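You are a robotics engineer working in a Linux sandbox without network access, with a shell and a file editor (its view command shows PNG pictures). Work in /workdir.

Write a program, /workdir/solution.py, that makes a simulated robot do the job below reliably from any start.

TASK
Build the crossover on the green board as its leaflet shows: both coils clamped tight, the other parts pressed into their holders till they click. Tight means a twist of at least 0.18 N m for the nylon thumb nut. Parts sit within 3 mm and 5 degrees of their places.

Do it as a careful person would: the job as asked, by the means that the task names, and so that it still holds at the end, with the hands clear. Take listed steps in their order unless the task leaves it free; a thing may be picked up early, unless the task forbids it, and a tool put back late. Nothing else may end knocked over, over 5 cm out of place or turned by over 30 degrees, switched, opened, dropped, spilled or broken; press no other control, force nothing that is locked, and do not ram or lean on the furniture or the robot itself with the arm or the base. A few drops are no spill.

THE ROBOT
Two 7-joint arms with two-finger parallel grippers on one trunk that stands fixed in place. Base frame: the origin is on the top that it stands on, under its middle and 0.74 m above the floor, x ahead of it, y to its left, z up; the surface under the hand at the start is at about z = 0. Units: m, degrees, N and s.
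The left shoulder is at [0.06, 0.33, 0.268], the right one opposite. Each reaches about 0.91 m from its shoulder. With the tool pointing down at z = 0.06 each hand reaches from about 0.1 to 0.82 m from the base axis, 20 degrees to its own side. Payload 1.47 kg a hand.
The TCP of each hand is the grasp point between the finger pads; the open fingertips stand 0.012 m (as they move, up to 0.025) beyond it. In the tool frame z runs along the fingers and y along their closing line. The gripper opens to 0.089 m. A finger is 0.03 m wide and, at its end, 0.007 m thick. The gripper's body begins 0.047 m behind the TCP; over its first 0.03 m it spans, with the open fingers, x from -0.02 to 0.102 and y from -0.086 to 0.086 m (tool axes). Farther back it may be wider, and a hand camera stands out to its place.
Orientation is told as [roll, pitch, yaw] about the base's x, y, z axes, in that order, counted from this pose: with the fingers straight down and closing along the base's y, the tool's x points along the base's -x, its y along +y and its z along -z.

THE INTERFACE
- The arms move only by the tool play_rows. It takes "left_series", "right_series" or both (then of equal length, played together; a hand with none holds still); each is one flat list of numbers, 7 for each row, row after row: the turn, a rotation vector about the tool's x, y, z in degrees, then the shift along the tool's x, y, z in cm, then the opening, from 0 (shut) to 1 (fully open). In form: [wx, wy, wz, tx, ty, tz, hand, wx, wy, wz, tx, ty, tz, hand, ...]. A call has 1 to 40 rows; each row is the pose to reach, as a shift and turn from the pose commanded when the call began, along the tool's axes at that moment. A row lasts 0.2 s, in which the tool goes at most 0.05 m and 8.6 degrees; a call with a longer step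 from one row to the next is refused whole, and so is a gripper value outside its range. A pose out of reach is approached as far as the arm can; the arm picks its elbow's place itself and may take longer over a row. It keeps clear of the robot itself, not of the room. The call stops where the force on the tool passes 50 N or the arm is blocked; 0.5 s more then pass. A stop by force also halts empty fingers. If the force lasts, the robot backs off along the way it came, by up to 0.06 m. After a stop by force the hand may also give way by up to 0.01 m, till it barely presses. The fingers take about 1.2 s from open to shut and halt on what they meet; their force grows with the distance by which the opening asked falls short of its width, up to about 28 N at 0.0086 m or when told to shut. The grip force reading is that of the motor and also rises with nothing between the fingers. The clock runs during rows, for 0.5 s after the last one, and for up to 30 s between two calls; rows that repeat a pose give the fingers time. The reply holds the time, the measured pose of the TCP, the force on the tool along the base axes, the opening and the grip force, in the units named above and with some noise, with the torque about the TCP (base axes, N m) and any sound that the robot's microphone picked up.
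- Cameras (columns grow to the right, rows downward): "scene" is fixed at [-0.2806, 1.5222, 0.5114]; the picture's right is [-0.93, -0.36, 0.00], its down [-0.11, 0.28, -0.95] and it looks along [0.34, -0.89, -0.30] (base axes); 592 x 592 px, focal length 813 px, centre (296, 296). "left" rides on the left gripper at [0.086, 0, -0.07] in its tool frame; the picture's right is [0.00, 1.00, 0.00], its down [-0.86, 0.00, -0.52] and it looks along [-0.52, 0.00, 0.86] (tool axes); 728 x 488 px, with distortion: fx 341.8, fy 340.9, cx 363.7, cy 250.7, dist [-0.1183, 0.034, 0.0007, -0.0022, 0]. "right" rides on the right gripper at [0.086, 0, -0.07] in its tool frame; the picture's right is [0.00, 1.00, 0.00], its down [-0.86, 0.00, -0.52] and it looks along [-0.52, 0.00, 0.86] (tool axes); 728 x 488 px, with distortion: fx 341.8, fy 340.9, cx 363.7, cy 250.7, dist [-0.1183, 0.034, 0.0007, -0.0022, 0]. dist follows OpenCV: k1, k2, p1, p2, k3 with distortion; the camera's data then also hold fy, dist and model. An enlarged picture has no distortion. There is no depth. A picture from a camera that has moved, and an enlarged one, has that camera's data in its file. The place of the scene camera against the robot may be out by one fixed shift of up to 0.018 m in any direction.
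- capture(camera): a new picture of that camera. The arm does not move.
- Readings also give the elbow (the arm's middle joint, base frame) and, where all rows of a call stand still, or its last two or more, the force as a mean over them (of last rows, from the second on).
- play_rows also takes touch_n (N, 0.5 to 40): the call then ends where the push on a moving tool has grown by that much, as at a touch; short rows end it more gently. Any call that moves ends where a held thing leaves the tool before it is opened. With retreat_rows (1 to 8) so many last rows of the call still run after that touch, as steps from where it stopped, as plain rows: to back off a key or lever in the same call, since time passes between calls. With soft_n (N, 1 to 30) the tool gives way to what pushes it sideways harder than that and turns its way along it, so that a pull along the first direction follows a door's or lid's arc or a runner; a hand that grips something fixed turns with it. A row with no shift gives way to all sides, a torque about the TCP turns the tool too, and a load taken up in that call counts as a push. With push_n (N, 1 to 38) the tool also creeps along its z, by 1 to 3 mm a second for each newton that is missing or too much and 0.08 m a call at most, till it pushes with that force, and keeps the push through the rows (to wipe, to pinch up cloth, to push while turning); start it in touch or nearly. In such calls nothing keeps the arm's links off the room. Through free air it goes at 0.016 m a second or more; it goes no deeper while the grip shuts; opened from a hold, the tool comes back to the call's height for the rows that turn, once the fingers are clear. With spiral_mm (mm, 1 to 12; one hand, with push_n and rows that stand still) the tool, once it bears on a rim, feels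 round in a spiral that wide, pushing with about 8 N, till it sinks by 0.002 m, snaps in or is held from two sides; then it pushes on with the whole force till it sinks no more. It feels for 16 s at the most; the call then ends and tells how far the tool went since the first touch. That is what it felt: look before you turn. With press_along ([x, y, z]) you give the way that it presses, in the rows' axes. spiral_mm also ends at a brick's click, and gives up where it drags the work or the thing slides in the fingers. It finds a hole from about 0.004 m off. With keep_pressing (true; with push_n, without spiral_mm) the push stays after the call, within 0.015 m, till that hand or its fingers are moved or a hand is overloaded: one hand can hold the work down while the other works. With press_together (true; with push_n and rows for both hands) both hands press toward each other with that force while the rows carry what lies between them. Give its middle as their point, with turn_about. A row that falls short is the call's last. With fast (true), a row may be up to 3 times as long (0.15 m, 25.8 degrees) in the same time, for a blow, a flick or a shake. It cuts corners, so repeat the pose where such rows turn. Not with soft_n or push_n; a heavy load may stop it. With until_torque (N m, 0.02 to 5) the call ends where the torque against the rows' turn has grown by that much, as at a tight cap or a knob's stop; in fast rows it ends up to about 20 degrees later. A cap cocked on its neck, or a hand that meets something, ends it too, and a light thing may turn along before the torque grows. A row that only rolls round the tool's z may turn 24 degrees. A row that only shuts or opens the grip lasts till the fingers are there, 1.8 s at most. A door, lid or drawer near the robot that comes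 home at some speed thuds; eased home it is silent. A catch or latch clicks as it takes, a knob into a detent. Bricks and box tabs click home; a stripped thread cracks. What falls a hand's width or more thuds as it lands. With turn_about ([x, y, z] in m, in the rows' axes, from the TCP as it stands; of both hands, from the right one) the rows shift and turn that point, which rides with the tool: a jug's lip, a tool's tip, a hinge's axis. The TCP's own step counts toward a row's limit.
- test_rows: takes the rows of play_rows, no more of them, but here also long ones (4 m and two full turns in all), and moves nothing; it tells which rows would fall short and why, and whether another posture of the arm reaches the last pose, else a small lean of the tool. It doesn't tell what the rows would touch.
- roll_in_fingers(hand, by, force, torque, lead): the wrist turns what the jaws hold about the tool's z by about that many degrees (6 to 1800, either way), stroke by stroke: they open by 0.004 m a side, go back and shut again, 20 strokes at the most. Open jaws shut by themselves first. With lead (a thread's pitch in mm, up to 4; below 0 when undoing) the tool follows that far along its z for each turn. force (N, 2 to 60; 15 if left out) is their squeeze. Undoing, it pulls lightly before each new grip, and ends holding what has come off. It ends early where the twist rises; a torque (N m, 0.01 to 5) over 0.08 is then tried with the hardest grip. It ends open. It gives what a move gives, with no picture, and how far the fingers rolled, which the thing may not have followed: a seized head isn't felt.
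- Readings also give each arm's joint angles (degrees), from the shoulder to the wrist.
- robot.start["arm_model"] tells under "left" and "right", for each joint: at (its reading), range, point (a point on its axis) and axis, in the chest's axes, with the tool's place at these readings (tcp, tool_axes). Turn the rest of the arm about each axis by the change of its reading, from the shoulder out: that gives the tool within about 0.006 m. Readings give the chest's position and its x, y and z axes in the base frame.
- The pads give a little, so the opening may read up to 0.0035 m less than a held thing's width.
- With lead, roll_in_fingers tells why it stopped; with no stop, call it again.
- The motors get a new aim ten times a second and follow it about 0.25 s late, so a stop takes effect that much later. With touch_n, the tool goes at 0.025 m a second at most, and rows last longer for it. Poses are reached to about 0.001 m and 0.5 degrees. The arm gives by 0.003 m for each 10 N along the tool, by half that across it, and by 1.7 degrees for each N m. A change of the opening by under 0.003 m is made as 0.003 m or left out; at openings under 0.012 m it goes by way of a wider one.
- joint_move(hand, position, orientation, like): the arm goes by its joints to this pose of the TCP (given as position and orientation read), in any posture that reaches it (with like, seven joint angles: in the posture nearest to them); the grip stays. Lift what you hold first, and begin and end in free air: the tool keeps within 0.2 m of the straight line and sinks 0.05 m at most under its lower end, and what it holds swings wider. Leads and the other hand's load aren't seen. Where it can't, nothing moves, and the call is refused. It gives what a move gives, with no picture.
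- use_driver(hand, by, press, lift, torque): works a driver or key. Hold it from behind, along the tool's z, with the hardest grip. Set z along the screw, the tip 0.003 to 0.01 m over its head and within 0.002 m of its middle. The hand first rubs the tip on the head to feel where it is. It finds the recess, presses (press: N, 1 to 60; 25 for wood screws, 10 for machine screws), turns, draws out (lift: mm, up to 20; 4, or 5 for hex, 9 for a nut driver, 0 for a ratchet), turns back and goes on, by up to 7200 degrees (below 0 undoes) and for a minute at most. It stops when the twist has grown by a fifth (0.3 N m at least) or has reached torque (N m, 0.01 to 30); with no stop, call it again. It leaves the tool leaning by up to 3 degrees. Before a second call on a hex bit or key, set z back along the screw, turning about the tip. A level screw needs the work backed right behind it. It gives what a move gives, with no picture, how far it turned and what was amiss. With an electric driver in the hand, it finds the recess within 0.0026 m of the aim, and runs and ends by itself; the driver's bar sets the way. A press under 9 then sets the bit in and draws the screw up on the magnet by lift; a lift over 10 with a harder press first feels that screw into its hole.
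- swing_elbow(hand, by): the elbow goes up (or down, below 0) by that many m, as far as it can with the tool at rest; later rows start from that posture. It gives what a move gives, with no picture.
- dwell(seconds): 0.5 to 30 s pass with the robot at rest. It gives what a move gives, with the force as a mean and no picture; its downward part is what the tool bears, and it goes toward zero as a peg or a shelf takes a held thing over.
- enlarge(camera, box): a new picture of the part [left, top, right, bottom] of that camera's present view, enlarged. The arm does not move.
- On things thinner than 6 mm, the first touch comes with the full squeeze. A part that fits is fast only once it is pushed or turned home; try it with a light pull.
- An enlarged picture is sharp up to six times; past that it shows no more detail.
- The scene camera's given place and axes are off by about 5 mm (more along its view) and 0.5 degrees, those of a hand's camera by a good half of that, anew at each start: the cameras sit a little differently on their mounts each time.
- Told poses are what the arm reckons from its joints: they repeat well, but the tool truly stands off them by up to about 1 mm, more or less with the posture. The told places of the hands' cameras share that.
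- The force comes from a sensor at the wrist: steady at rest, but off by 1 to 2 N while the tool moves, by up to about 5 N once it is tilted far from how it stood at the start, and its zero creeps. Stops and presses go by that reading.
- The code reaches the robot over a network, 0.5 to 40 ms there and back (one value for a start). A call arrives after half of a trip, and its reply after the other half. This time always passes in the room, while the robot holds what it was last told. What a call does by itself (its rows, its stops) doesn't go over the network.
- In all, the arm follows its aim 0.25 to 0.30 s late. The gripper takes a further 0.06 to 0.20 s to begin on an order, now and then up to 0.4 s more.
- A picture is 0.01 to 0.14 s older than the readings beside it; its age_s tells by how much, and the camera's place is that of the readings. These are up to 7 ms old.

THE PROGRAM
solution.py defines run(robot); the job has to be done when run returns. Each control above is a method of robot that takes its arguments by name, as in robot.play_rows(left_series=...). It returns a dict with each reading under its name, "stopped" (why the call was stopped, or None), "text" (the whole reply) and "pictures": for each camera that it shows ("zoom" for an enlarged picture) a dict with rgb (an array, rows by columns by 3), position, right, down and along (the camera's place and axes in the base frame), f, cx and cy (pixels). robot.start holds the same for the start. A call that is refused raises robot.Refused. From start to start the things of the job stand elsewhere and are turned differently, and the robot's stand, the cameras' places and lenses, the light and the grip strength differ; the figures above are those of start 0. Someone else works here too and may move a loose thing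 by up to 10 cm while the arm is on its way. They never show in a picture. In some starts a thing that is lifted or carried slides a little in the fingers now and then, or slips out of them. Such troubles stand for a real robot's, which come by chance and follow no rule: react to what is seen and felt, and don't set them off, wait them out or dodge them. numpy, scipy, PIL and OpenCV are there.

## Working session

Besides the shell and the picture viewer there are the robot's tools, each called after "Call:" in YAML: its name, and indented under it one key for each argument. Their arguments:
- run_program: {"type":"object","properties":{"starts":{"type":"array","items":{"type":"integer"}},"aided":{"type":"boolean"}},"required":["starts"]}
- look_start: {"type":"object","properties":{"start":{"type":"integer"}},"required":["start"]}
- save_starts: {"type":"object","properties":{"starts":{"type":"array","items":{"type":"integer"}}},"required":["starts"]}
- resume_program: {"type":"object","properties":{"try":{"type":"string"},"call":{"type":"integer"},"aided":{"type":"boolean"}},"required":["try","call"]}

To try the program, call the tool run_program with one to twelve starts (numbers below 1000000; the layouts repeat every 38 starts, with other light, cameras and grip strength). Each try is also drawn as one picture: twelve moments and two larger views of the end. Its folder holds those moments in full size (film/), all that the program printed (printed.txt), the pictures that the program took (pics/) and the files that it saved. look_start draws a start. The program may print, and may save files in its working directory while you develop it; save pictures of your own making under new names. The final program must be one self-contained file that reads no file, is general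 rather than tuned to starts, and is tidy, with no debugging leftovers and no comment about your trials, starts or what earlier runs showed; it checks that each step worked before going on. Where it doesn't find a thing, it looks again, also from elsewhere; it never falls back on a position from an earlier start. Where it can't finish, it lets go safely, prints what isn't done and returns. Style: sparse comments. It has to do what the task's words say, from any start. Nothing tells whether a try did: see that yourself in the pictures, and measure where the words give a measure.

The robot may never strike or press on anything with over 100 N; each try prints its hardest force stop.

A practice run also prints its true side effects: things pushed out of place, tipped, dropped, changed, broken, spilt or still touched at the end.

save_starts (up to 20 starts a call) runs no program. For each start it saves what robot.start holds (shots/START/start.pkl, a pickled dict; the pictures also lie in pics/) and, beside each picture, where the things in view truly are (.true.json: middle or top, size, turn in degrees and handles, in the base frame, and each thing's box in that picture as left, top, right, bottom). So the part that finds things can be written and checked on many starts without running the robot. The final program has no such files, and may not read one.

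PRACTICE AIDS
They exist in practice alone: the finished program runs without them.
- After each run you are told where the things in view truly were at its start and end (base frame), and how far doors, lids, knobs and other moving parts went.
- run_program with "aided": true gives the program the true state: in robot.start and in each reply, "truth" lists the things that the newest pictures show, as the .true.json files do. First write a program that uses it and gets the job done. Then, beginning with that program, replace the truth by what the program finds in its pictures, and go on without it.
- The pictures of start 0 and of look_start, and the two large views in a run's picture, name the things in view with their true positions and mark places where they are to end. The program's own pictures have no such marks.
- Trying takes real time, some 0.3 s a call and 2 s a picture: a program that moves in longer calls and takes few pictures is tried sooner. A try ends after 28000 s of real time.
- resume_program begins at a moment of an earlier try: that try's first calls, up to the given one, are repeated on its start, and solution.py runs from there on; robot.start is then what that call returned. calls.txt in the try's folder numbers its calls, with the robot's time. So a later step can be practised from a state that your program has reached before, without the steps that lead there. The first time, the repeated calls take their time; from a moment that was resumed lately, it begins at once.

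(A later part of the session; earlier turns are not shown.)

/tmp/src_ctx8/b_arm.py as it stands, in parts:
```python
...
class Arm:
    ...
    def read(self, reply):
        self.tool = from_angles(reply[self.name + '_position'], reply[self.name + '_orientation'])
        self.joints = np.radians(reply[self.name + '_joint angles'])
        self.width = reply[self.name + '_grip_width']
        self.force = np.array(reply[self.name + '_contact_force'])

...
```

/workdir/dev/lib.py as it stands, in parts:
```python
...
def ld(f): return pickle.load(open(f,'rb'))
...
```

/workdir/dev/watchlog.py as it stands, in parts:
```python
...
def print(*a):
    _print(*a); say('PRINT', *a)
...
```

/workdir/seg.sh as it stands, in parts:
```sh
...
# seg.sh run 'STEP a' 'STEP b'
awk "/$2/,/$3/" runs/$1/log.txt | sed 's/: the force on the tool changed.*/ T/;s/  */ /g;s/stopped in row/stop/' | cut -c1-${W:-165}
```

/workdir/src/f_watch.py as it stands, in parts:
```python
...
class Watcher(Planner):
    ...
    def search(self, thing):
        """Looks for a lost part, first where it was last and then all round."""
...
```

Call:
run_program:
  starts: [190,193,195,197,203,206,209,137]
  aided: true

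```text
start 190: the program ran to its end; ended at 1960 s after 835 calls; force stops 0; side effects: none; picture: runs/037_start190/film.png
truly, at the start (base frame, m): large coil middle [0.378, 0.571, 0.014], turned -75.0 degrees; small coil middle [0.304, 0.025, 0.01], turned 157.0 degrees; nylon thumb nut middle [0.383, 0.209, 0.008], turned -150.0 degrees; nylon thumb nut middle [0.093, 0.57, 0.008], turned 161.0 degrees; ceramic resistor middle [0.194, 0.613, 0.007], turned -113.0 degrees; ceramic resistor middle [0.242, -0.095, 0.006], turned -6.0 degrees; terminal plug middle [0.447, -0.103, 0.007], turned 143.0 degrees; terminal plug middle [0.321, 0.453, 0.007], turned -58.0 degrees; film capacitor middle [-0.039, 0.103, 0.011], turned 139.0 degrees; film capacitor middle [0.4, 0.119, 0.008], turned 94.0 degrees; round capacitor middle [0.027, 0.163, 0.015], turned 19.0 degrees; round capacitor middle [0.246, 0.421, 0.011], turned 140.0 degrees; crossover leaflet middle [0.536, 0.193, 0.133], turned -88.0 degrees; crossover board middle [0.25, 0.22, 0.035], turned -90.0 degrees; felt pad middle [0.335, -0.19, 0.01], turned 90.0 degrees; window brace middle [0.241, -0.235, 0.047], turned -90.0 degrees
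truly, at the end (base frame, m): large coil middle [0.244, 0.184, 0.041], turned -137.0 degrees; small coil middle [0.293, 0.132, 0.031], turned -64.0 degrees; nylon thumb nut middle [0.292, 0.133, 0.049], turned -85.0 degrees; nylon thumb nut middle [0.285, 0.301, 0.057], turned -178.0 degrees; ceramic resistor middle [0.194, 0.613, 0.007], turned -113.0 degrees; ceramic resistor middle [0.276, 0.166, 0.044], turned 123.0 degrees; terminal plug middle [0.186, 0.309, 0.032], turned 90.0 degrees; terminal plug middle [0.136, 0.295, 0.013], turned -72.0 degrees; film capacitor middle [0.224, 0.299, 0.037], turned -90.0 degrees; film capacitor middle [0.238, 0.135, 0.034], turned -90.0 degrees; round capacitor middle [0.296, 0.233, 0.044], turned 75.0 degrees; round capacitor middle [0.296, 0.185, 0.039], turned -49.0 degrees; small speaker cabinet middle [0.23, -0.51, 0.05], turned -90.0 degrees; small baffle middle [0.4, -0.51, 0.028], turned -90.0 degrees; cone driver middle [0.185, -0.745, 0.023], turned 90.0 degrees; brass thumb screw middle [0.348, -0.75, 0.024], turned 90.0 degrees
L1: the large coil slipped out of the left hand
L2: the small coil slipped out of the left hand
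L1: the thumb nut slipped out of the left hand
L2: the thumb nut slipped out of the left hand
R2: the green resistor slipped out of the right hand
IN: the plug slipped out of the right hand
OUT: the plug slipped out of the left hand
OUT: no way to take hold of the plug
OUT: no way to take hold of the plug
OUT: no way to take hold of the plug
OUT: no way to take hold of the plug
OUT: no way to take hold of the plug
OUT: no way to take hold of the plug
OUT: no way to take hold of the plug
OUT: no way to take hold of the plug
OUT: no way to take hold of the plug
OUT: no way to take hold of the plug
OUT: no way to take hold of the plug
OUT: no way to take hold of the plug
OUT: no way to take hold of the plug
OUT: no way to take hold of the plug
OUT: no way to take hold of the plug
OUT: no way to take hold of the plug
OUT: no way to take hold of the plug
OUT: no way to take hold of the plug
OUT: no way to take hold of the plug
OUT: no way to take hold of the plug
OUT: no way to take hold of the plug
OUT: no way to take hold of the plug
OUT: no way to take hold of the plug
C3: the red capacitor slipped out of the left hand
C4: the yellow capacitor slipped out of the right hand
C1: the blue capacitor slipped out of the left hand
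C2: the black capacitor slipped out of the left hand
C2: the black capacitor slipped out of the right hand
C2: no way to take hold of the black capacitor

start 193: the program ran to its end; ended at 1340 s after 652 calls; force stops 0; side effects: xo nut small on the floor; picture: runs/037_start193/film.png
truly, at the start (base frame, m): large coil middle [0.361, 0.154, 0.014], turned 71.0 degrees; small coil middle [0.371, -0.432, 0.01], turned 152.0 degrees; nylon thumb nut middle [0.05, -0.418, 0.008], turned -163.0 degrees; nylon thumb nut middle [0.237, -0.022, 0.008], turned 112.0 degrees; ceramic resistor middle [0.474, 0.124, 0.007], turned 57.0 degrees; ceramic resistor middle [0.156, -0.229, 0.006], turned -166.0 degrees; terminal plug middle [0.414, -0.242, 0.007], turned 92.0 degrees; terminal plug middle [0.353, -0.026, 0.007], turned -8.0 degrees; film capacitor middle [0.202, -0.432, 0.011], turned -44.0 degrees; film capacitor middle [0.345, 0.029, 0.008], turned -46.0 degrees; round capacitor middle [0.297, -0.506, 0.015], turned -6.0 degrees; round capacitor middle [0.435, 0.022, 0.011], turned 122.0 degrees; crossover board middle [0.3, -0.23, 0.035], turned -90.0 degrees; crossover leaflet middle [0.598, -0.262, 0.133], turned -96.0 degrees
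truly, at the end (base frame, m): large coil middle [0.334, -0.149, 0.035], turned 60.0 degrees; small coil middle [0.341, -0.317, 0.031], turned -18.0 degrees; nylon thumb nut middle [0.335, -0.15, 0.057], turned -18.0 degrees; ceramic resistor middle [0.292, -0.238, 0.031], turned 90.0 degrees; ceramic resistor middle [0.248, -0.238, 0.03], turned 90.0 degrees; terminal plug middle [0.244, -0.318, 0.032], turned -90.0 degrees; terminal plug middle [0.236, -0.142, 0.032], turned -90.0 degrees; film capacitor middle [0.274, -0.152, 0.037], turned 90.0 degrees; film capacitor middle [0.288, -0.316, 0.034], turned -90.0 degrees; round capacitor middle [0.346, -0.217, 0.044], turned -99.0 degrees; round capacitor middle [0.346, -0.266, 0.039], turned 25.0 degrees; window brace middle [0.239, -0.685, 0.047], turned -90.0 degrees; window brace middle [0.291, -0.685, 0.047], turned -90.0 degrees; horn driver middle [0.24, 0.72, 0.062], turned -90.0 degrees; brace rack middle [0.265, -0.685, 0.014], turned -90.0 degrees; felt pad middle [0.385, -0.64, 0.01], turned 90.0 degrees
L1: the large coil slipped out of the right hand
L2: the small coil slipped out of the right hand
L1: the thumb nut slipped out of the right hand
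L1: the fingers did not close on the thumb nut
L2: the thumb nut slipped out of the right hand
R1: the white resistor slipped out of the right hand
R2: the green resistor slipped out of the right hand
IN: the plug slipped out of the right hand
OUT: the plug slipped out of the left hand
C3: the red capacitor slipped out of the right hand
C4: the yellow capacitor slipped out of the right hand
C1: the blue capacitor slipped out of the right hand
C2: the black capacitor slipped out of the left hand

start 195: the program ran to its end; ended at 1825 s after 805 calls; force stops 0; side effects: none; picture: runs/037_start195/film.png
truly, at the start (base frame, m): large coil middle [0.5, 0.151, 0.014], turned -100.0 degrees; small coil middle [0.427, -0.329, 0.01], turned -84.0 degrees; nylon thumb nut middle [0.405, -0.459, 0.008], turned -34.0 degrees; nylon thumb nut middle [0.21, 0.21, 0.008], turned -162.0 degrees; ceramic resistor middle [0.314, 0.305, 0.007], turned -67.0 degrees; ceramic resistor middle [0.206, -0.4, 0.006], turned 114.0 degrees; terminal plug middle [0.422, -0.106, 0.007], turned 82.0 degrees; terminal plug middle [0.369, 0.044, 0.007], turned -114.0 degrees; film capacitor middle [0.347, -0.373, 0.011], turned 131.0 degrees; film capacitor middle [0.082, -0.108, 0.008], turned -92.0 degrees; round capacitor middle [0.424, -0.185, 0.015], turned -15.0 degrees; round capacitor middle [0.19, 0.078, 0.011], turned 74.0 degrees; crossover leaflet middle [0.587, -0.261, 0.133], turned -88.0 degrees; crossover board middle [0.3, -0.13, 0.035], turned -90.0 degrees
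truly, at the end (base frame, m): large coil middle [0.184, -0.065, 0.027], turned -102.0 degrees; small coil middle [0.274, -0.203, 0.037], turned 2.0 degrees; nylon thumb nut middle [0.335, -0.05, 0.057], turned -47.0 degrees; nylon thumb nut middle [0.342, -0.218, 0.049], turned -154.0 degrees; ceramic resistor middle [0.292, -0.138, 0.031], turned 90.0 degrees; ceramic resistor middle [0.248, -0.138, 0.03], turned 90.0 degrees; terminal plug middle [0.422, -0.106, 0.007], turned 82.0 degrees; terminal plug middle [0.236, -0.042, 0.032], turned 90.0 degrees; film capacitor middle [0.393, 0.053, 0.016], turned 76.0 degrees; film capacitor middle [0.082, -0.108, 0.008], turned -92.0 degrees; round capacitor middle [0.267, -0.198, 0.062], turned 112.0 degrees; round capacitor middle [0.346, -0.166, 0.039], turned 92.0 degrees; window brace middle [0.239, -0.585, 0.047], turned -90.0 degrees; window brace middle [0.291, -0.585, 0.047], turned -90.0 degrees; brace rack middle [0.265, -0.585, 0.014], turned -90.0 degrees; felt pad middle [0.385, -0.54, 0.01], turned 90.0 degrees
L1: the large coil slipped out of the right hand
L2: the small coil slipped out of the right hand
L1: the thumb nut slipped out of the right hand
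L2: the thumb nut slipped out of the left hand
L2: the thumb nut is no longer where it was
L2: the thumb nut has slid in the fingers
R1: the white resistor slipped out of the right hand
R1: the white resistor is no longer where it was
R1: no way to take hold of the white resistor
R2: the green resistor slipped out of the right hand
R2: the green resistor is no longer where it was
IN: the plug slipped out of the left hand
C3: the red capacitor slipped out of the right hand
C1: the blue capacitor slipped out of the right hand
C2: the black capacitor slipped out of the left hand
C2: the black capacitor is no longer where it was
C2: the black capacitor is no longer where it was
C2: the black capacitor is no longer where it was
C2: the black capacitor is no longer where it was
C2: the black capacitor is no longer where it was

start 197: the program ran to its end; ended at 2360 s after 1000 calls; force stops 0; side effects: none; picture: runs/037_start197/film.png
truly, at the start (base frame, m): large coil middle [0.101, 0.065, 0.014], turned 145.0 degrees; small coil middle [0.213, -0.451, 0.01], turned 87.0 degrees; nylon thumb nut middle [0.331, -0.395, 0.008], turned -131.0 degrees; nylon thumb nut middle [0.349, 0.145, 0.008], turned -54.0 degrees; ceramic resistor middle [0.382, 0.066, 0.007], turned 131.0 degrees; ceramic resistor middle [0.456, -0.338, 0.006], turned 124.0 degrees; terminal plug middle [0.262, -0.386, 0.007], turned -95.0 degrees; terminal plug middle [0.293, 0.191, 0.007], turned -127.0 degrees; film capacitor middle [0.421, -0.199, 0.011], turned 75.0 degrees; film capacitor middle [0.323, 0.027, 0.008], turned -102.0 degrees; round capacitor middle [0.363, -0.463, 0.015], turned -86.0 degrees; round capacitor middle [0.265, 0.082, 0.011],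 turned 119.0 degrees; crossover leaflet middle [0.605, -0.122, 0.133], turned -89.0 degrees; crossover board middle [0.3, -0.18, 0.035], turned -90.0 degrees; felt pad middle [0.385, -0.59, 0.01], turned 90.0 degrees
truly, at the end (base frame, m): large coil middle [0.335, -0.1, 0.035], turned 152.0 degrees; small coil middle [0.342, -0.267, 0.031], turned -54.0 degrees; nylon thumb nut middle [0.336, -0.1, 0.057], turned -116.0 degrees; nylon thumb nut middle [0.276, -0.105, 0.029], turned -67.0 degrees; ceramic resistor middle [0.292, -0.188, 0.031], turned 90.0 degrees; ceramic resistor middle [0.42, -0.151, 0.009], turned -106.0 degrees; terminal plug middle [0.244, -0.267, 0.032], turned 90.0 degrees; terminal plug middle [0.237, -0.091, 0.032], turned 90.0 degrees; film capacitor middle [0.34, 0.19, 0.016], turned 0.0 degrees; film capacitor middle [0.336, -0.26, 0.055], turned -174.0 degrees; round capacitor middle [-0.064, -1.365, 0.015], turned 96.0 degrees; round capacitor middle [0.494, -0.058, 0.011], turned 1.0 degrees; window brace middle [0.239, -0.635, 0.047], turned -90.0 degrees; window brace middle [0.291, -0.635, 0.047], turned -90.0 degrees; brace rack middle [0.265, -0.635, 0.014], turned -90.0 degrees; felt pad middle [0.385, -0.59, 0.01], turned 90.0 degrees
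 of the green resistor
R2: no way to take hold of the green resistor
R2: no way to take hold of the green resistor
R2: no way to take hold of the green resistor
R2: no way to take hold of the green resistor
R2: no way to take hold of the green resistor
R2: no way to take hold of the green resistor
R2: no way to take hold of the green resistor
R2: no way to take hold of the green resistor
R2: no way to take hold of the green resistor
R2: no way to take hold of the green resistor
R2: no way to take hold of the green resistor
R2: no way to take hold of the green resistor
R2: no way to take hold of the green resistor
IN: the plug slipped out of the right hand
OUT: the plug slipped out of the left hand
C3: the red capacitor slipped out of the left hand
C3: the red capacitor does not click home
C3: the red capacitor has slid in the fingers
C3: the red capacitor does not click home
C3: the red capacitor does not click home
C3: the red capacitor does not click home
C3: the red capacitor does not click home
C3: the red capacitor does not click home
C3: the red capacitor has slid in the fingers
C3: the red capacitor does not click home
C3: the red capacitor has slid in the fingers
C4: the yellow capacitor slipped out of the left hand
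C1: the blue capacitor slipped out of the right hand
C2: the black capacitor slipped out of the left hand
C2: the black capacitor is no longer where it was
C2: the black capacitor is no longer where it was
C2: the black capacitor is no longer where it was
C2: the black capacitor is no longer where it was
C2: the black capacitor is no longer where it was
C2: the black capacitor is no longer where it was
C2: the black capacitor is no longer where it was
C2: the black capacitor is no longer where it was
C2: the black capacitor is no longer where it was
C2: the black capacitor is no longer where it was
C2: the black capacitor is no longer where it was
C2: the black capacitor is no longer where it was
C2: the black capacitor is no longer where it was
C2: the black capacitor is no longer where it was
C2: the black capacitor is no longer where it was
C2: the black capacitor is no longer where it was
C2: the black capacitor is no longer where it was
C2: the black capacitor is no longer where it was
C2: the black capacitor is no longer where it was
C2: the black capacitor is no longer where it was
C2: the black capacitor is no longer where it was
C2: the black capacitor is no longer where it was
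C2: the black capacitor is no longer where it was

start 203: the program ran to its end; ended at 2307 s after 1086 calls; force stops 0; side effects: none; picture: runs/037_start203/film.png
truly, at the start (base frame, m): large coil middle [0.344, 0.245, 0.014], turned -82.0 degrees; small coil middle [0.299, -0.365, 0.01], turned 93.0 degrees; nylon thumb nut middle [0.343, -0.462, 0.008], turned -101.0 degrees; nylon thumb nut middle [0.354, 0.109, 0.008], turned -24.0 degrees; ceramic resistor middle [0.512, 0.123, 0.007], turned 36.0 degrees; ceramic resistor middle [0.222, -0.401, 0.006], turned 37.0 degrees; terminal plug middle [0.426, -0.117, 0.007], turned -22.0 degrees; terminal plug middle [0.256, 0.161, 0.007], turned -86.0 degrees; film capacitor middle [0.198, -0.321, 0.011], turned 87.0 degrees; film capacitor middle [0.042, 0.116, 0.008], turned -109.0 degrees; round capacitor middle [0.172, -0.035, 0.015], turned -104.0 degrees; round capacitor middle [0.179, -0.121, 0.011], turned -57.0 degrees; crossover board middle [0.3, -0.13, 0.035], turned -90.0 degrees; crossover leaflet middle [0.597, -0.175, 0.133], turned -97.0 degrees
truly, at the end (base frame, m): small coil middle [0.25, -0.087, 0.035], turned -169.0 degrees; ceramic resistor middle [0.292, -0.137, 0.031], turned -90.0 degrees; ceramic resistor middle [0.184, -0.002, 0.006], turned 95.0 degrees; terminal plug middle [0.172, -0.038, 0.011], turned -163.0 degrees; film capacitor middle [0.198, -0.321, 0.011], turned 87.0 degrees; film capacitor middle [0.288, -0.215, 0.034], turned -90.0 degrees; round capacitor middle [0.346, -0.165, 0.039], turned 29.0 degrees; window brace middle [0.239, -0.585, 0.047], turned -90.0 degrees; window brace middle [0.291, -0.585, 0.047], turned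 -90.0 degrees; brace rack middle [0.265, -0.585, 0.014], turned -90.0 degrees; felt pad middle [0.385, -0.54, 0.01], turned 90.0 degrees; felt pad middle [0.38, -0.635, 0.01], turned 90.0 degrees
er where it was
L2: the thumb nut is no longer where it was
L2: the thumb nut is no longer where it was
L2: the thumb nut is no longer where it was
L2: the thumb nut is no longer where it was
L2: the thumb nut is no longer where it was
L2: the thumb nut is no longer where it was
L2: the thumb nut is no longer where it was
L2: the thumb nut is no longer where it was
L2: the thumb nut is no longer where it was
L2: the thumb nut is no longer where it was
L2: the thumb nut is no longer where it was
L2: the thumb nut is no longer where it was
L2: the thumb nut is no longer where it was
L2: the thumb nut is no longer where it was
L2: the thumb nut is no longer where it was
L2: the thumb nut is no longer where it was
L2: the thumb nut is no longer where it was
L2: the thumb nut is no longer where it was
L2: the thumb nut is no longer where it was
L2: the thumb nut is no longer where it was
L2: the thumb nut is no longer where it was
R1: the white resistor slipped out of the right hand
R2: the green resistor slipped out of the right hand
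R2: the green resistor is no longer where it was
R2: the fingers did not close on the green resistor
R2: no way to take hold of the green resistor
R2: no way to take hold of the green resistor
R2: no way to take hold of the green resistor
R2: no way to take hold of the green resistor
R2: no way to take hold of the green resistor
R2: no way to take hold of the green resistor
R2: no way to take hold of the green resistor
R2: no way to take hold of the green resistor
R2: no way to take hold of the green resistor
R2: no way to take hold of the green resistor
R2: no way to take hold of the green resistor
R2: no way to take hold of the green resistor
R2: no way to take hold of the green resistor
R2: no way to take hold of the green resistor
R2: no way to take hold of the green resistor
R2: no way to take hold of the green resistor
R2: no way to take hold of the green resistor
R2: no way to take hold of the green resistor
R2: no way to take hold of the green resistor
R2: no way to take hold of the green resistor
R2: no way to take hold of the green resistor
IN: the plug slipped out of the left hand
OUT: the plug slipped out of the right hand
OUT: the plug is no longer where it was
C4: the yellow capacitor slipped out of the right hand
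C4: the yellow capacitor is no longer where it was
C1: the blue capacitor slipped out of the left hand
C2: the black capacitor slipped out of the left hand
C2: the black capacitor is no longer where it was

start 206: the program ran to its end; ended at 1831 s after 860 calls; force stops 0; side effects: none; picture: runs/037_start206/film.png
truly, at the start (base frame, m): large coil middle [0.551, 0.377, 0.014], turned -61.0 degrees; small coil middle [0.413, -0.236, 0.01], turned 116.0 degrees; nylon thumb nut middle [0.115, -0.037, 0.008], turned -76.0 degrees; nylon thumb nut middle [0.341, 0.22, 0.008], turned 130.0 degrees; ceramic resistor middle [0.205, 0.346, 0.007], turned 133.0 degrees; ceramic resistor middle [0.1, -0.108, 0.006], turned -145.0 degrees; terminal plug middle [0.418, 0.009, 0.007], turned -58.0 degrees; terminal plug middle [0.174, 0.018, 0.007], turned -6.0 degrees; film capacitor middle [0.223, -0.221, 0.011], turned 106.0 degrees; film capacitor middle [0.093, 0.156, 0.008], turned 62.0 degrees; round capacitor middle [0.53, -0.2, 0.015], turned 110.0 degrees; round capacitor middle [0.242, 0.184, 0.011], turned 54.0 degrees; crossover leaflet middle [0.585, 0.084, 0.133], turned -84.0 degrees; crossover board middle [0.3, 0.02, 0.035], turned -90.0 degrees
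truly, at the end (base frame, m): large coil middle [0.335, 0.101, 0.035], turned -93.0 degrees; small coil middle [0.368, 0.056, 0.036], turned 150.0 degrees; nylon thumb nut middle [0.335, 0.1, 0.057], turned -85.0 degrees; nylon thumb nut middle [0.06, 0.011, 0.013], turned 173.0 degrees; ceramic resistor middle [0.314, 0.006, 0.035], turned 105.0 degrees; ceramic resistor middle [0.328, 0.064, 0.045], turned -76.0 degrees; terminal plug middle [0.236, 0.109, 0.032], turned 90.0 degrees; terminal plug middle [0.244, -0.067, 0.032], turned 90.0 degrees; film capacitor middle [0.274, 0.098, 0.037], turned 90.0 degrees; film capacitor middle [0.298, -0.005, 0.041], turned 49.0 degrees; round capacitor middle [0.53, -0.2, 0.015], turned 110.0 degrees; round capacitor middle [0.305, 0.057, 0.034], turned 30.0 degrees; window brace middle [0.239, -0.435, 0.047], turned -90.0 degrees; window brace middle [0.291, -0.435, 0.047], turned -90.0 degrees; small speaker cabinet middle [0.28, -0.71, 0.05], turned -90.0 degrees; brace rack middle [0.265, -0.435, 0.014], turned -90.0 degrees
L1: the large coil slipped out of the left hand
L2: the small coil slipped out of the left hand
L1: the thumb nut slipped out of the left hand
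L2: no way to take hold of the thumb nut
L2: the thumb nut is no longer where it was
L2: the thumb nut slipped out of the right hand
L2: no way to take hold of the thumb nut
L2: the thumb nut is no longer where it was
R1: the white resistor slipped out of the left hand
R1: the fingers did not close on the white resistor
R1: the fingers did not close on the white resistor
R1: the fingers did not close on the white resistor
R1: the fingers did not close on the white resistor
R1: the fingers did not close on the white resistor
R1: the fingers did not close on the white resistor
R1: the fingers did not close on the white resistor
R1: the fingers did not close on the white resistor
R1: the fingers did not close on the white resistor
R1: the fingers did not close on the white resistor
R1: the fingers did not close on the white resistor
R1: the fingers did not close on the white resistor
R1: the fingers did not close on the white resistor
R1: the fingers did not close on the white resistor
R1: the fingers did not close on the white resistor
R1: the fingers did not close on the white resistor
R1: the fingers did not close on the white resistor
R1: the fingers did not close on the white resistor
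R1: the fingers did not close on the white resistor
R1: the fingers did not close on the white resistor
R1: the fingers did not close on the white resistor
R1: the fingers did not close on the white resistor
R1: the fingers did not close on the white resistor
R2: the green resistor slipped out of the left hand
R2: no way to take hold of the green resistor
IN: the plug slipped out of the left hand
OUT: the plug slipped out of the left hand
OUT: the hand met something on its way down
C3: the red capacitor slipped out of the right hand
C4: the yellow capacitor slipped out of the right hand
C2: the black capacitor slipped out of the right hand

start 209: the program ran to its end; ended at 3012 s after 1129 calls; force stops 3, the hardest at 67 N; side effects: xo board was pushed out of place; picture: runs/037_start209/film.png
truly, at the start (base frame, m): large coil middle [0.356, 0.259, 0.014], turned -137.0 degrees; small coil middle [0.344, -0.125, 0.01], turned -21.0 degrees; nylon thumb nut middle [0.052, -0.182, 0.008], turned -50.0 degrees; nylon thumb nut middle [0.283, 0.45, 0.008], turned 38.0 degrees; ceramic resistor middle [0.523, 0.336, 0.007], turned 4.0 degrees; ceramic resistor middle [0.433, -0.094, 0.006], turned 71.0 degrees; terminal plug middle [0.158, -0.178, 0.007], turned 40.0 degrees; terminal plug middle [0.375, 0.354, 0.007], turned 70.0 degrees; film capacitor middle [0.123, 0.047, 0.011], turned -21.0 degrees; film capacitor middle [0.441, 0.299, 0.008], turned 124.0 degrees; round capacitor middle [0.435, 0.06, 0.015], turned -72.0 degrees; round capacitor middle [0.201, 0.231, 0.011], turned -96.0 degrees; crossover leaflet middle [0.604, 0.037, 0.133], turned -96.0 degrees; crossover board middle [0.3, 0.07, 0.035], turned -90.0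 degrees
truly, at the end (base frame, m): large coil middle [0.383, 0.085, 0.044], turned -139.0 degrees; small coil middle [0.226, 0.229, 0.017], turned 39.0 degrees; nylon thumb nut middle [0.382, 0.085, 0.065], turned -124.0 degrees; nylon thumb nut middle [0.332, -0.076, 0.058], turned -131.0 degrees; ceramic resistor middle [0.312, 0.016, 0.039], turned 70.0 degrees; ceramic resistor middle [0.271, 0.031, 0.039], turned 70.0 degrees; terminal plug middle [0.24, -0.043, 0.041], turned -110.0 degrees; terminal plug middle [0.292, 0.126, 0.041], turned -110.0 degrees; film capacitor middle [0.324, 0.103, 0.046], turned 70.0 degrees; film capacitor middle [0.36, -0.2, 0.013], turned -120.0 degrees; round capacitor middle [0.342, 0.178, 0.027], turned 80.0 degrees; round capacitor middle [0.281, -0.16, 0.018], turned -61.0 degrees; small speaker cabinet middle [0.28, -0.66, 0.05], turned -90.0 degrees; window brace middle [0.239, -0.385, 0.047], turned -90.0 degrees; window brace middle [0.291, -0.385, 0.047], turned -90.0 degrees; brace rack middle [0.265, -0.385, 0.014], turned -90.0 degrees
hold of the small coil
L2: no way to take hold of the small coil
L2: no way to take hold of the small coil
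L2: no way to take hold of the small coil
L2: no way to take hold of the small coil
L2: no way to take hold of the small coil
L2: no way to take hold of the small coil
L2: no way to take hold of the small coil
L2: no way to take hold of the small coil
L2: no way to take hold of the small coil
L2: no way to take hold of the small coil
L2: no way to take hold of the small coil
L2: no way to take hold of the small coil
L2: no way to take hold of the small coil
L2: no way to take hold of the small coil
L2: no way to take hold of the small coil
L2: no way to take hold of the small coil
L2: no way to take hold of the small coil
L2: no way to take hold of the small coil
L2: no way to take hold of the small coil
L2: no way to take hold of the small coil
L2: no way to take hold of the small coil
L2: no way to take hold of the small coil
L1: the thumb nut slipped out of the left hand
L2: the thumb nut slipped out of the left hand
R1: the white resistor slipped out of the left hand
R1: the white resistor is no longer where it was
R2: the green resistor slipped out of the right hand
IN: the plug slipped out of the left hand
OUT: the plug slipped out of the right hand
C3: the red capacitor slipped out of the right hand
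C4: the yellow capacitor slipped out of the left hand
C4: the yellow capacitor does not click home
C4: the right hand fell short: None
C4: the right hand fell short: None
C4: the right hand fell short: None
C4: the right hand fell short: None
C4: the right hand fell short: None
C4: the right hand fell short: None
C4: the right hand fell short: None
C4: the right hand fell short: None
C4: the right hand fell short: None
C1: the blue capacitor slipped out of the left hand
C2: the black capacitor slipped out of the left hand
C2: the right arm was stopped: stopped (right hand): the force on the tool passed its limit at 67 N (the readings are from after the stop); the commanded pose is now the measured one
C2: the black capacitor does not click home
C2: the black capacitor does not click home
C2: the black capacitor has slid in the fingers
C2: the black capacitor does not click home
C2: the black capacitor has slid in the fingers
C2: the black capacitor does not click home
C2: the black capacitor has slid in the fingers
C2: the black capacitor does not click home
C2: the black capacitor has slid in the fingers
C2: the black capacitor does not click home

start 137: the program ran to its end; ended at 1540 s after 735 calls; force stops 0; side effects: none; picture: runs/037_start137/film.png
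truly, at the start (base frame, m): large coil middle [0.223, 0.055, 0.014], turned -179.0 degrees; small coil middle [0.429, -0.42, 0.01], turned -131.0 degrees; nylon thumb nut middle [0.128, -0.422, 0.008], turned 67.0 degrees; nylon thumb nut middle [0.235, 0.251, 0.008], turned 47.0 degrees; ceramic resistor middle [0.384, 0.116, 0.007], turned -164.0 degrees; ceramic resistor middle [0.43, -0.278, 0.006], turned 128.0 degrees; terminal plug middle [0.341, -0.345, 0.007], turned -89.0 degrees; terminal plug middle [0.288, 0.106, 0.007], turned -110.0 degrees; film capacitor middle [0.254, -0.337, 0.011], turned -82.0 degrees; film capacitor middle [0.24, 0.145, 0.008], turned -179.0 degrees; round capacitor middle [0.334, -0.466, 0.015], turned 156.0 degrees; round capacitor middle [0.496, 0.056, 0.011], turned 173.0 degrees; crossover leaflet middle [0.598, -0.207, 0.133], turned -93.0 degrees; crossover board middle [0.3, -0.13, 0.035], turned -90.0 degrees
truly, at the end (base frame, m): large coil middle [0.325, -0.253, 0.035], turned 132.0 degrees; small coil middle [0.339, 0.211, 0.01], turned -48.0 degrees; nylon thumb nut middle [0.335, -0.05, 0.057], turned -166.0 degrees; nylon thumb nut middle [0.247, -0.188, 0.029], turned 124.0 degrees; ceramic resistor middle [0.292, -0.138, 0.031], turned 90.0 degrees; ceramic resistor middle [0.248, -0.138, 0.03], turned 90.0 degrees; terminal plug middle [0.236, -0.042, 0.032], turned 90.0 degrees; terminal plug middle [0.244, -0.218, 0.032], turned 90.0 degrees; film capacitor middle [0.274, -0.052, 0.037], turned -90.0 degrees; film capacitor middle [0.24, 0.145, 0.008], turned -179.0 degrees; round capacitor middle [0.346, -0.118, 0.044], turned -138.0 degrees; round capacitor middle [0.346, -0.166, 0.039], turned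 -8.0 degrees; window brace middle [0.239, -0.585, 0.047], turned -90.0 degrees; window brace middle [0.291, -0.585, 0.047], turned -90.0 degrees; brace rack middle [0.265, -0.585, 0.014], turned -90.0 degrees; driver cover middle [0.29, 0.625, 0.022], turned -90.0 degrees
L1: the large coil slipped out of the right hand
L2: the small coil slipped out of the right hand
L2: the coil does not go over its stud
L2: the coil does not go over its stud
L2: the coil does not go over its stud
L1: the thumb nut slipped out of the left hand
R1: the white resistor slipped out of the left hand
R1: the white resistor is no longer where it was
R1: the white resistor is no longer where it was
R1: no way to take hold of the white resistor
R2: the green resistor slipped out of the right hand
IN: the plug slipped out of the left hand
OUT: the plug slipped out of the right hand
C3: the red capacitor slipped out of the left hand
C3: the red capacitor is no longer where it was
C1: the blue capacitor slipped out of the right hand
C2: the black capacitor slipped out of the right hand
```

```bash
cd /workdir; cat > dev/drops.py <<'E'
# per forced drop: where it came to rest, what the search found, how the step ended
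import sys,glob,re,pickle
exec(open('/workdir/dev/lib.py').read())
for run in sorted(glob.glob(f'/workdir/runs/{sys.argv[1]}_*')):
    text=open(run+'/log.txt').read(); B=ld(run+'/calib.pkl')[0]['board']
    for seg in text.split('STEP ')[1:]:
        head=seg.split(' cpu')[0]
        if 'DROPPED' not in seg: continue
        after=seg.split('DROPPED')[1]; first=re.search(r'(NOT)?FOUND.*',after)
        if not first: print(run[14:],head,'no search'); continue
        pics=re.findall(r'pic (\d+) search',after[:first.start()]); line=first.group(0)
        m=re.search(r"'centre': \[(.*?)\].*'tilt': (\d+)",line); err=re.search(r'err \[(.*?)\]',line)
        c=np.array(eval(m.group(1))) if m else None
        rel=('%4.0f %4.0f %3.0f tilt %3s'%(*((c-B[:3,3]*(1,1,0))*1000),m.group(2))) if m else 'unseen'
        e=np.linalg.norm([float(x) for x in err.group(1).split()]) if err else -1
        merit=re.findall(r'merit (\S+)',after[:first.start()])
        print(run[-3:],'%-19s'%head,'pic %s+%d'%(pics[0],len(pics)),rel,'NOTFOUND' if first.group(1) else 'err %.1f m%s'%(e,merit[-1]),'| tr',after.count('PRINT')-1,'GAVEUP' if 'GAVE UP' in after else '')
E
python3 dev/drops.py 037; grep -an "thud\|limit\|STEP\|GAVE" runs/037_start209/log.txt | sed 's/  */ /g' | cut -c1-170 | head -50
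```

```text
137 L1 large coil       pic 21+18   28 -115  48 tilt  33 NOTFOUND | tr 0 GAVEUP
137 L2 small coil       pic 40+4  -37  -60  35 tilt  12 err 0.6 m0.55 | tr 3 GAVEUP
137 L1 thumb nut        pic 54+3 -172 -292   8 tilt   0 err 390.9 m0.43 | tr 0 
137 R1 white resistor   pic 62+4  -26  -33  32 tilt 121 err 0.5 m0.79 | tr 3 
137 R2 green resistor   pic 104+1  113 -165   9 tilt   0 err 1.4 m0.80 | tr 0 
137 IN plug             pic 108+4   10   37  34 tilt  90 err 0.3 m0.77 | tr 0 
137 OUT plug            pic 117+4   70   53  32 tilt   0 err 1.3 m0.81 | tr 0 
137 C3 red capacitor    pic 124+2  179   30  11 tilt  90 err 8.0 m0.61 | tr 1 
137 C1 blue capacitor   pic 137+4   -8   42  36 tilt  90 err 1.0 m0.73 | tr 0 
137 C2 black capacitor  pic 148+4   24  -63  32 tilt  90 err 0.8 m0.57 | tr 0 
190 L1 large coil       pic 21+18   -3  -37  41 tilt   0 NOTFOUND | tr 0 GAVEUP
190 L2 small coil       pic 40+4   -5  119  34 tilt 170 err 0.7 m0.59 | tr 0 
190 L1 thumb nut        pic 47+4   50   44  29 tilt   0 err 1.0 m0.76 | tr 0 
190 L2 thumb nut        pic 54+4  -36  -77  30 tilt   3 err 0.6 m0.64 | tr 0 
190 R2 green resistor   pic 61+18 unseen NOTFOUND | tr 0 GAVEUP
190 IN plug             pic 80+1 -146 -159   7 tilt  90 err 0.9 m0.86 | tr 0 
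190 OUT plug            pic 86+2 -113   75  13 tilt  90 err 0.1 m0.72 | tr 23 GAVEUP
190 C3 red capacitor    pic 145+4  -60  -99  38 tilt  90 err 0.7 m0.75 | tr 0 
190 C4 yellow capacitor pic 154+1  170    1   8 tilt  90 err 0.2 m0.99 | tr 0 
190 C1 blue capacitor   pic 162+4   -1   47  37 tilt  93 err 0.6 m0.75 | tr 0 
190 C2 black capacitor  pic 176+4   -0   45  32 tilt  90 err 0.5 m0.54 | tr 2 
193 L1 large coil       pic 21+3 -153 -204  14 tilt 180 err 0.9 m0.59 | tr 0 
193 L2 small coil       pic 27+2  154   48  10 tilt 180 err 1.0 m0.72 | tr 0 
193 L1 thumb nut        pic 32+1  -59 -174   8 tilt 180 err 0.4 m0.66 | tr 1 
193 L2 thumb nut        pic 40+18   35   80  57 tilt   0 NOTFOUND | tr 0 GAVEUP
193 R1 white resistor   pic 59+4   71   30  28 tilt  90 err 1.4 m0.78 | tr 0 
193 R2 green resistor   pic 70+4  -28  -35  30 tilt   0 err 0.5 m0.80 | tr 0 
193 IN plug             pic 79+2   67  206  11 tilt   0 err 0.7 m0.81 | tr 0 
193 OUT plug            pic 84+1   77  246   7 tilt  90 err 0.7 m0.64 | tr 0 
193 C3 red capacitor    pic 92+4   35  -18  45 tilt   0 err 1.3 m0.77 | tr 0 
193 C4 yellow capacitor pic 99+4    7 -120  32 tilt 105 err 0.9 m0.87 | tr 0 
193 C1 blue capacitor   pic 110+1   54  361  15 tilt  90 err 0.8 m0.78 | tr 0 
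193 C2 black capacitor  pic 116+4  -58 -133  29 tilt 114 err 1.3 m0.67 | tr 0 
195 L1 large coil       pic 21+18 -115   65  27 tilt  30 NOTFOUND | tr 0 GAVEUP
195 L2 small coil       pic 40+18  -24  -73  37 tilt   0 NOTFOUND | tr 0 GAVEUP
195 L1 thumb nut        pic 59+1   27  266   8 tilt 180 err 1.3 m0.70 | tr 0 
195 L2 thumb nut        pic 67+3  -11   44  32 tilt  24 err 384.1 m0.53 | tr 2 
195 R1 white resistor   pic 95+3   62  -13  34 tilt 100 err 259.5 m0.80 | tr 2 
195 R2 green resistor   pic 114+3  -66  -56  32 tilt  71 err 345.2 m0.49 | tr 1 
195 IN plug             pic 127+4   -4  138  28 tilt  89 err 0.9 m0.74 | tr 0 
195 C3 red capacitor    pic 136+18   34   77  76 tilt  90 NOTFOUND | tr 0 GAVEUP
195 C1 blue capacitor   pic 155+18  -30  -67  62 tilt  90 NOTFOUND | tr 0 GAVEUP
195 C2 black capacitor  pic 174+4   67 -106  32 tilt  90 err 0.5 m0.55 | tr 5 
197 L1 large coil       pic 21+4   67 -117  35 tilt   0 err 0.7 m0.58 | tr 0 
197 L2 small coil       pic 28+4   13  -17  35 tilt  11 err 0.4 m0.52 | tr 0 
197 L1 thumb nut        pic 37+4  -23   57  35 tilt 180 err 0.4 m0.57 | tr 0 
197 L2 thumb nut        pic 44+18  -25   62  32 tilt  33 NOTFOUND | tr 0 GAVEUP
197 R1 white resistor   pic 63+1  124  -97  10 tilt   0 err 0.7 m0.97 | tr 0 
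197 R2 green resistor   pic 67+1  120   29   9 tilt 180 err 1.0 m0.90 | tr 23 GAVEUP
197 IN plug             pic 91+2  151  210   7 tilt  90 err 0.4 m0.86 | tr 0 
197 OUT plug            pic 98+1  142 -199  11 tilt   0 err 0.8 m0.89 | tr 0 
197 C3 red capacitor    pic 102+18  -19   80  45 tilt  85 err 0.6 m0.81 | tr 10 GAVEUP
197 C4 yellow capacitor pic 145+18   36  -80  55 tilt  54 NOTFOUND | tr 0 GAVEUP
197 C1 blue capacitor   pic 164+18 -364 -1185  15 tilt  90 NOTFOUND | tr 0 GAVEUP
197 C2 black capacitor  pic 183+3  194  122  11 tilt  90 err 617.8 m0.44 | tr 23 GAVEUP
203 L1 large coil       pic 21+3  -42  173  29 tilt  90 err 0.7 m0.52 | tr 0 
203 L2 small coil       pic 29+18  -49   44  35 tilt  10 NOTFOUND | tr 0 GAVEUP
203 L1 thumb nut        pic 48+4  -11  125  29 tilt 180 err 0.3 m0.70 | tr 1 
203 L2 thumb nut        pic 57+18  181  -46   8 tilt   0 err 0.6 m0.68 | tr 23 GAVEUP
203 R1 white resistor   pic 121+4  -16  100  34 tilt  90 err 0.8 m0.82 | tr 0 
203 R2 green resistor   pic 132+3 -108  138  18 tilt 155 err 320.1 m0.71 | tr 23 GAVEUP
203 IN plug             pic 178+4   19  -60  28 tilt  90 err 0.6 m0.82 | tr 0 
203 OUT plug            pic 189+3 -128   93  11 tilt   0 err 271.7 m0.50 | tr 1 GAVEUP
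203 C4 yellow capacitor pic 212+3    2   43  32 tilt  96 err 402.1 m0.44 | tr 1 
203 C1 blue capacitor   pic 228+4  -46  -57  38 tilt  95 err 0.4 m0.71 | tr 0 
203 C2 black capacitor  pic 239+3   88   34  32 tilt  91 err 519.2 m0.51 | tr 1 
206 L2 small coil       pic 25+18   67   35  36 tilt  14 NOTFOUND | tr 0 GAVEUP
206 L1 thumb nut        pic 44+3  -40  -55  29 tilt 180 err 524.1 m0.56 | tr 0 
206 L2 thumb nut        pic 72+3  -42  -60  34 tilt  90 err 523.7 m0.49 | tr 2 GAVEUP
206 R1 white resistor   pic 98+1   15  -11  35 tilt  86 err 448.9 m0.60 | tr 23 GAVEUP
206 R2 green resistor   pic 123+3   24   45  45 tilt 108 err 632.3 m0.44 | tr 1 GAVEUP
206 IN plug             pic 145+2   80  218   7 tilt  90 err 0.2 m0.87 | tr 0 
206 OUT plug            pic 152+4   60  -23  34 tilt  90 err 1.6 m0.58 | tr 1 
206 C3 red capacitor    pic 164+4  -12  -47  38 tilt  90 err 0.5 m0.81 | tr 0 
206 C4 yellow capacitor pic 173+18   -2  -25  41 tilt  76 NOTFOUND | tr 0 GAVEUP
206 C2 black capacitor  pic 192+18    5   37  34 tilt  82 NOTFOUND | tr 0 GAVEUP
209 L1 large coil       pic 21+4  -66  100  41 tilt   0 err 0.7 m0.58 | tr 0 
209 L2 small coil       pic 28+4  -74  159  17 tilt  21 err 1.3 m0.72 | tr 23 GAVEUP
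209 L1 thumb nut        pic 121+4   -4   43  29 tilt   0 err 1.0 m0.65 | tr 0 
209 R1 white resistor   pic 137+3  -14 -117  31 tilt 110 err 234.7 m0.48 | tr 1 
209 R2 green resistor   pic 166+4   19  -37  30 tilt   0 err 0.6 m0.65 | tr 0 
209 IN plug             pic 175+1  144   43   7 tilt  90 err 0.2 m0.75 | tr 0 
209 OUT plug            pic 183+4  -30  -85  32 tilt  77 err 0.5 m0.74 | tr 0 
209 C3 red capacitor    pic 194+1 -151   64  21 tilt  90 err 0.3 m0.92 | tr 0 
209 C4 yellow capacitor pic 200+4   19  -75  32 tilt  76 err 0.8 m0.63 | tr 10 GAVEUP
209 C1 blue capacitor   pic 229+18   37   80  27 tilt  90 NOTFOUND | tr 0 GAVEUP
209 C2 black capacitor  pic 249+1  162 -115  11 tilt  90 err 1.6 m0.73 | tr 11 GAVEUP
60:STEP L1 large coil cpu 46
101:STEP L2 small coil cpu 53
391:GAVE UP L2 the small coil could not be brought to L2
394:STEP L1 thumb nut cpu 601
453:STEP L2 thumb nut cpu 609
520:STEP R1 white resistor cpu 620
649:STEP R2 green resistor cpu 636
717:STEP IN plug cpu 644
785:STEP OUT plug cpu 649
859:STEP C3 red capacitor cpu 658
917:STEP C4 yellow capacitor cpu 663
1134:GAVE UP C4 the yellow capacitor could not be brought to C4
1137:STEP C1 blue capacitor cpu 680
1199:GAVE UP C1 the blue capacitor is not to be seen
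1202:STEP C2 black capacitor cpu 693
1235:2612.5 joint r [350.9 -81.8 104.4] F [ 0.8 -3.8 -0.8] w22.6 g16 [43, 23, 0, 108, -3, 86, -2] stopped (right hand): the force on the tool passed its limit at 67 N (th
1237:PRINT C2: the right arm was stopped: stopped (right hand): the force on the tool passed its limit at 67 N (the readings are from after the stop); the commanded pose 
1263:2674.3 play_ l {'push_n': 35} [343. 34.7 68.7] F [-0.9 2.4 4.7] w21.5 g28 stopped in row 6 (left hand): the force on the tool passed its limit at 50 N (the readings 
1428:2998.7 play_ l {'push_n': 35} [348.5 39.3 62.5] F [-1.8 1.9 2.4] w21.5 g28 stopped in row 5 (left hand): the force on the tool passed its limit at 50 N (the readings
1431:GAVE UP C2 the black capacitor could not be brought to C2
```

```bash
cd /workdir; sed -n '917,1010p' runs/037_start209/log.txt | sed 's/: the force on the tool changed.*/ T/;s/  */ /g;s/stopped in row/stop/' | cut -c1-190 | tail -62; grep -a "inhand" runs/037_start209/log.txt | grep -ao "board.*" | tr '\n' ' '
```

```text
2241.1 play_ r [317. -0.9 141.7] F [-0.5 -2.1 -2. ] w27.8 g28 
 pic 205 held
 held q0.64 slid [-0.1 -0.8 -0.1] rot [0. 0. 0.] 
 inhand yellow capacitor err [ 0.6 -0.2 -1. ] dz152 dy28 tilt 76/76 board [0. 0.]
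2246.6 joint r [ 375.6 -195.1 115.3] F [-0.1 -0.4 -0.1] w26.6 g28 [22, -4, 2, 139, -2, 58, 85] 
2247.6 play_ r [ 366.6 -200.3 61.1] F [-0.1 -0.4 0.4] w26.6 g28 
2250.4 play_ r {'touch_n': 3} [ 366.5 -200.6 34. ] F [ 0.1 -0.8 1.1] w26.6 g28 stop 12 (right hand) T
2251.6 play_ r [ 366.5 -200.6 34. ] F [-0.1 -0.3 0.4] w40.3 g0 
2252.8 play_ r [ 374.2 -195.4 115.7] F [-0.2 -0.4 0. ] w40.3 g0 
2256.6 joint r [ 239.7 -540.1 399.9] F [ 0. -0.4 0.4] w40.3 g0 [-50, -36, 0, 121, 0, 96, -59] 
2259.3 joint l [528.3 278.8 308.4] F [-0.4 1.2 0.2] w35.9 g0 [2, -2, 4, 105, 0, 76, -74] 
2261.9 joint l [ 346.5 -207.8 111.6] F [-0.4 1.2 1.1] w35.9 g0 [60, 34, 2, 90, -2, 56, -87] 
2263.8 play_ l [ 345.5 -208.3 111.2] F [-0.6 1.3 0.5] w45.9 g0 
 pic 206 sight
 accept yellow capacitor merit 0.97 sure 40 err [-0.5 0.1 0. ] dz180 dy0 tilt 90/90 
2265.2 play_ l [ 344.4 -208.6 111.4] F [-0.2 1.3 0.7] w45.9 g0 
2269.3 play_ l {'touch_n': 5} [ 344.5 -208.7 26. ] F [-0.4 1. 1.1] w45.9 g0 
2270.7 play_ l [ 344.5 -208.7 26.2] F [-0.4 1.1 1.2] w31.8 g28 
2271.9 play_ l [ 345. -208.2 111.4] F [-0.7 1.1 0.4] w31.8 g28 
2273.9 joint l [ 376.9 -112. 147.3] F [-0.8 1.4 0.6] w31.8 g28 [54, 24, -3, 99, 12, 65, -61] 
2276.8 joint l [292.4 40.4 193.1] F [0.2 1.3 0.1] w31.8 g28 [13, 22, 0, 128, 62, 105, 26] 
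2277.8 play_ r [ 240. -539.8 399.7] F [ 0.1 -0.5 0.2] w29.6 g0 
2280.7 joint r [279.7 28.9 277.8] F [ 0.2 -0.3 0.5] w29.6 g0 [58, -11, 1, 120, 0, 71, -76] 
 pic 207 offer
 pic 208 offer
 held q0.72 slid [-0.6 -0.5 -0.1] rot [0. 0. 0.] 
 held q0.63 slid [-1.8 -1.7 -0.3] rot [0. 0. 0.] 
 offer yellow capacitor err [-0.5 -0.5 -0. ] dz0 dy180 tilt 0/0 sure 33
2281.8 play_ r [279.9 27.9 278.6] F [ 0.1 -0.5 0.3] w29.6 g0 
2284.2 play_ r {'touch_n': 4} [279.7 28.3 236.1] F [-0.2 -0.3 0.3] w29.6 g0 
2285.6 play_ r [279.6 28.1 236.3] F [-0.6 -1.2 0.7] w15.9 g27 
2286.8 play_ l [292.7 40.3 193.1] F [-0.5 1.5 0.5] w45.9 g0 
2287.7 play_ l [334.8 83.4 193.1] F [-0.6 1.7 0.5] w45.9 g0 
2290.5 joint l [238.9 540.2 400.5] F [-0.9 1.1 0.3] w45.9 g0 [-50, -36, 0, 121, 0, 96, -60] 
2295.6 joint r [287.2 -16.5 144.1] F [-0.1 -0.6 0.5] w15.9 g28 [50, -9, 4, 141, 1, 48, 144] 
 pic 209 seat
 held q0.65 slid [-0.3 -0.1 -0.6] rot [0. 0. 0.] 
 inhand yellow capacitor err [ 0.2 -0.3 -1.1] dz0 dy180 tilt 0/0 board [0. 0.]
2296.9 play_ r [286.9 -17.2 76.4] F [-0.1 -0.6 0.5] w15.9 g28 
2298.3 play_ r {'touch_n': 4} [287.7 -15.7 74.6] F [ 0. -0.5 0.8] w15.9 g28 stop 4 (right hand) T
2300.0 play_ r {'push_n': 12} [287.6 -15.7 74.5] F [-2.1 -2.6 11. ] w15.9 g28 
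2316.8 play_ r {'push_n': 26, 'spiral_mm': 4} [288.4 -22. 72.5] F [-1. -2.3 14.9] w15.9 g28 the right tool went since the first touch: [0.0008, -0.0063, -0.002]
2318.6 play_ r {'push_n': 26} [288.5 -22. 72.3] F [-3.1 -5.3 27.4] w15.9 g28 
2335.4 play_ r {'push_n': 35, 'spiral_mm': 4} [286.9 -27.8 68.5] F [ 5.3 -3.7 10.6] w15.9 g28 the right tool went since the first touch: [-0.0018, -0.0057, -0.0039]
2337.1 play_ r {'push_n': 35} [286.9 -27.5 68.1] F [ 0.2 -9.4 36.7] w15.9 g28 
2338.3 play_ r [281.2 -29.8 125.9] F [ 0. -0.3 0.2] w15.9 g28 
PRINT C4: the yellow capacitor does not click home
2339.3 joint r [287.3 -16.2 143.6] F [-0.1 -0.3 0.2] w15.9 g28 [52, -9, 2, 141, 0, 47, 144] 
 pic 210 seat
 held q0.64 slid [-0.2 -0. -0.3] rot [0. 0. 0.] 
 inhand yellow capacitor err [-0.2 -0.5 -0.9] dz0 dy180 tilt 0/0 board [0. 0.]
2340.5 play_ r [288.1 -15. 84.8] F [-4.4 -5.4 18.6] w15.9 g28 
2341.3 play_ r [288.4 -14.7 84.8] F [-3.6 -4.6 17.9] w15.9 g28 
PRINT C4: the right hand fell short: None
 pic 211 held
 held q0.55 slid [ 0.2 -0.2 -1.8] rot [0. 0. 0.] 
 inhand yellow capacitor err [ 0.4 0.1 -0.9] dz2 dy178 tilt 0/2 board [0. 0.]
2343.8 joint r [352.5 4.8 173.8] F [-0.1 -0.6 0.2] w15.9 g28 [48, -8, 1, 139, -2, 38, 140] 
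2345.0 joint r [ 358.4 -200.5 119.8] F [-0.1 -0.6 0.7] w15.9 g28 [25, -18, -1, 155, -1, 43, 144] 
2346.8 play_ r [ 359.7 -199.9 66.1] F [ 0. -0.7 0.5] w15.9 g28 
2349.5 play_ r {'touch_n': 3} [ 360. -199.5 40.3] F [-0.2 -0.7 1.4] w15.9 g28 stop 11 (right hand) T
2350.7 play_ r [ 359.9 -199.6 40.2] F [-0.1 -0.5 0.5] w30.0 g0 
board [-0.2 -0.4] board [-0.2 -0.2] board [0. 0.] board [0.4 0.6] board [0. 0.] board [-0.9 -0.2] board [0. 0.] board [0.8 0.7] board [0. 0.] board [-0.6 -0.7] board [0. 0.] board [0.2 0.1] board [0. 0.] board [ 0.2 -0. ] board [0. 0.] board [0. 0.] board [0. 0.] board [0. 0.] board [0. 0.] board [0. 0.] board [0. 0.] board [0. 0.] board [0. 0.] board [0. 0.] board [0. 0.] board [0. 0.] board [0. 0.] board [0. 0.] board [0. 0.] board [0. 0.] board [0. 0.] board [0. 0.] board [0. 0.] board [0. 0.] board [0. 0.] board [0. 0.] board [0. 0.] board [0. 0.] board [0. 0.] board [0. 0.] board [0. 0.] board [0. 0.] board [0. 0.] board [0. 0.] board [0. 0.] board [0. 0.] 
```

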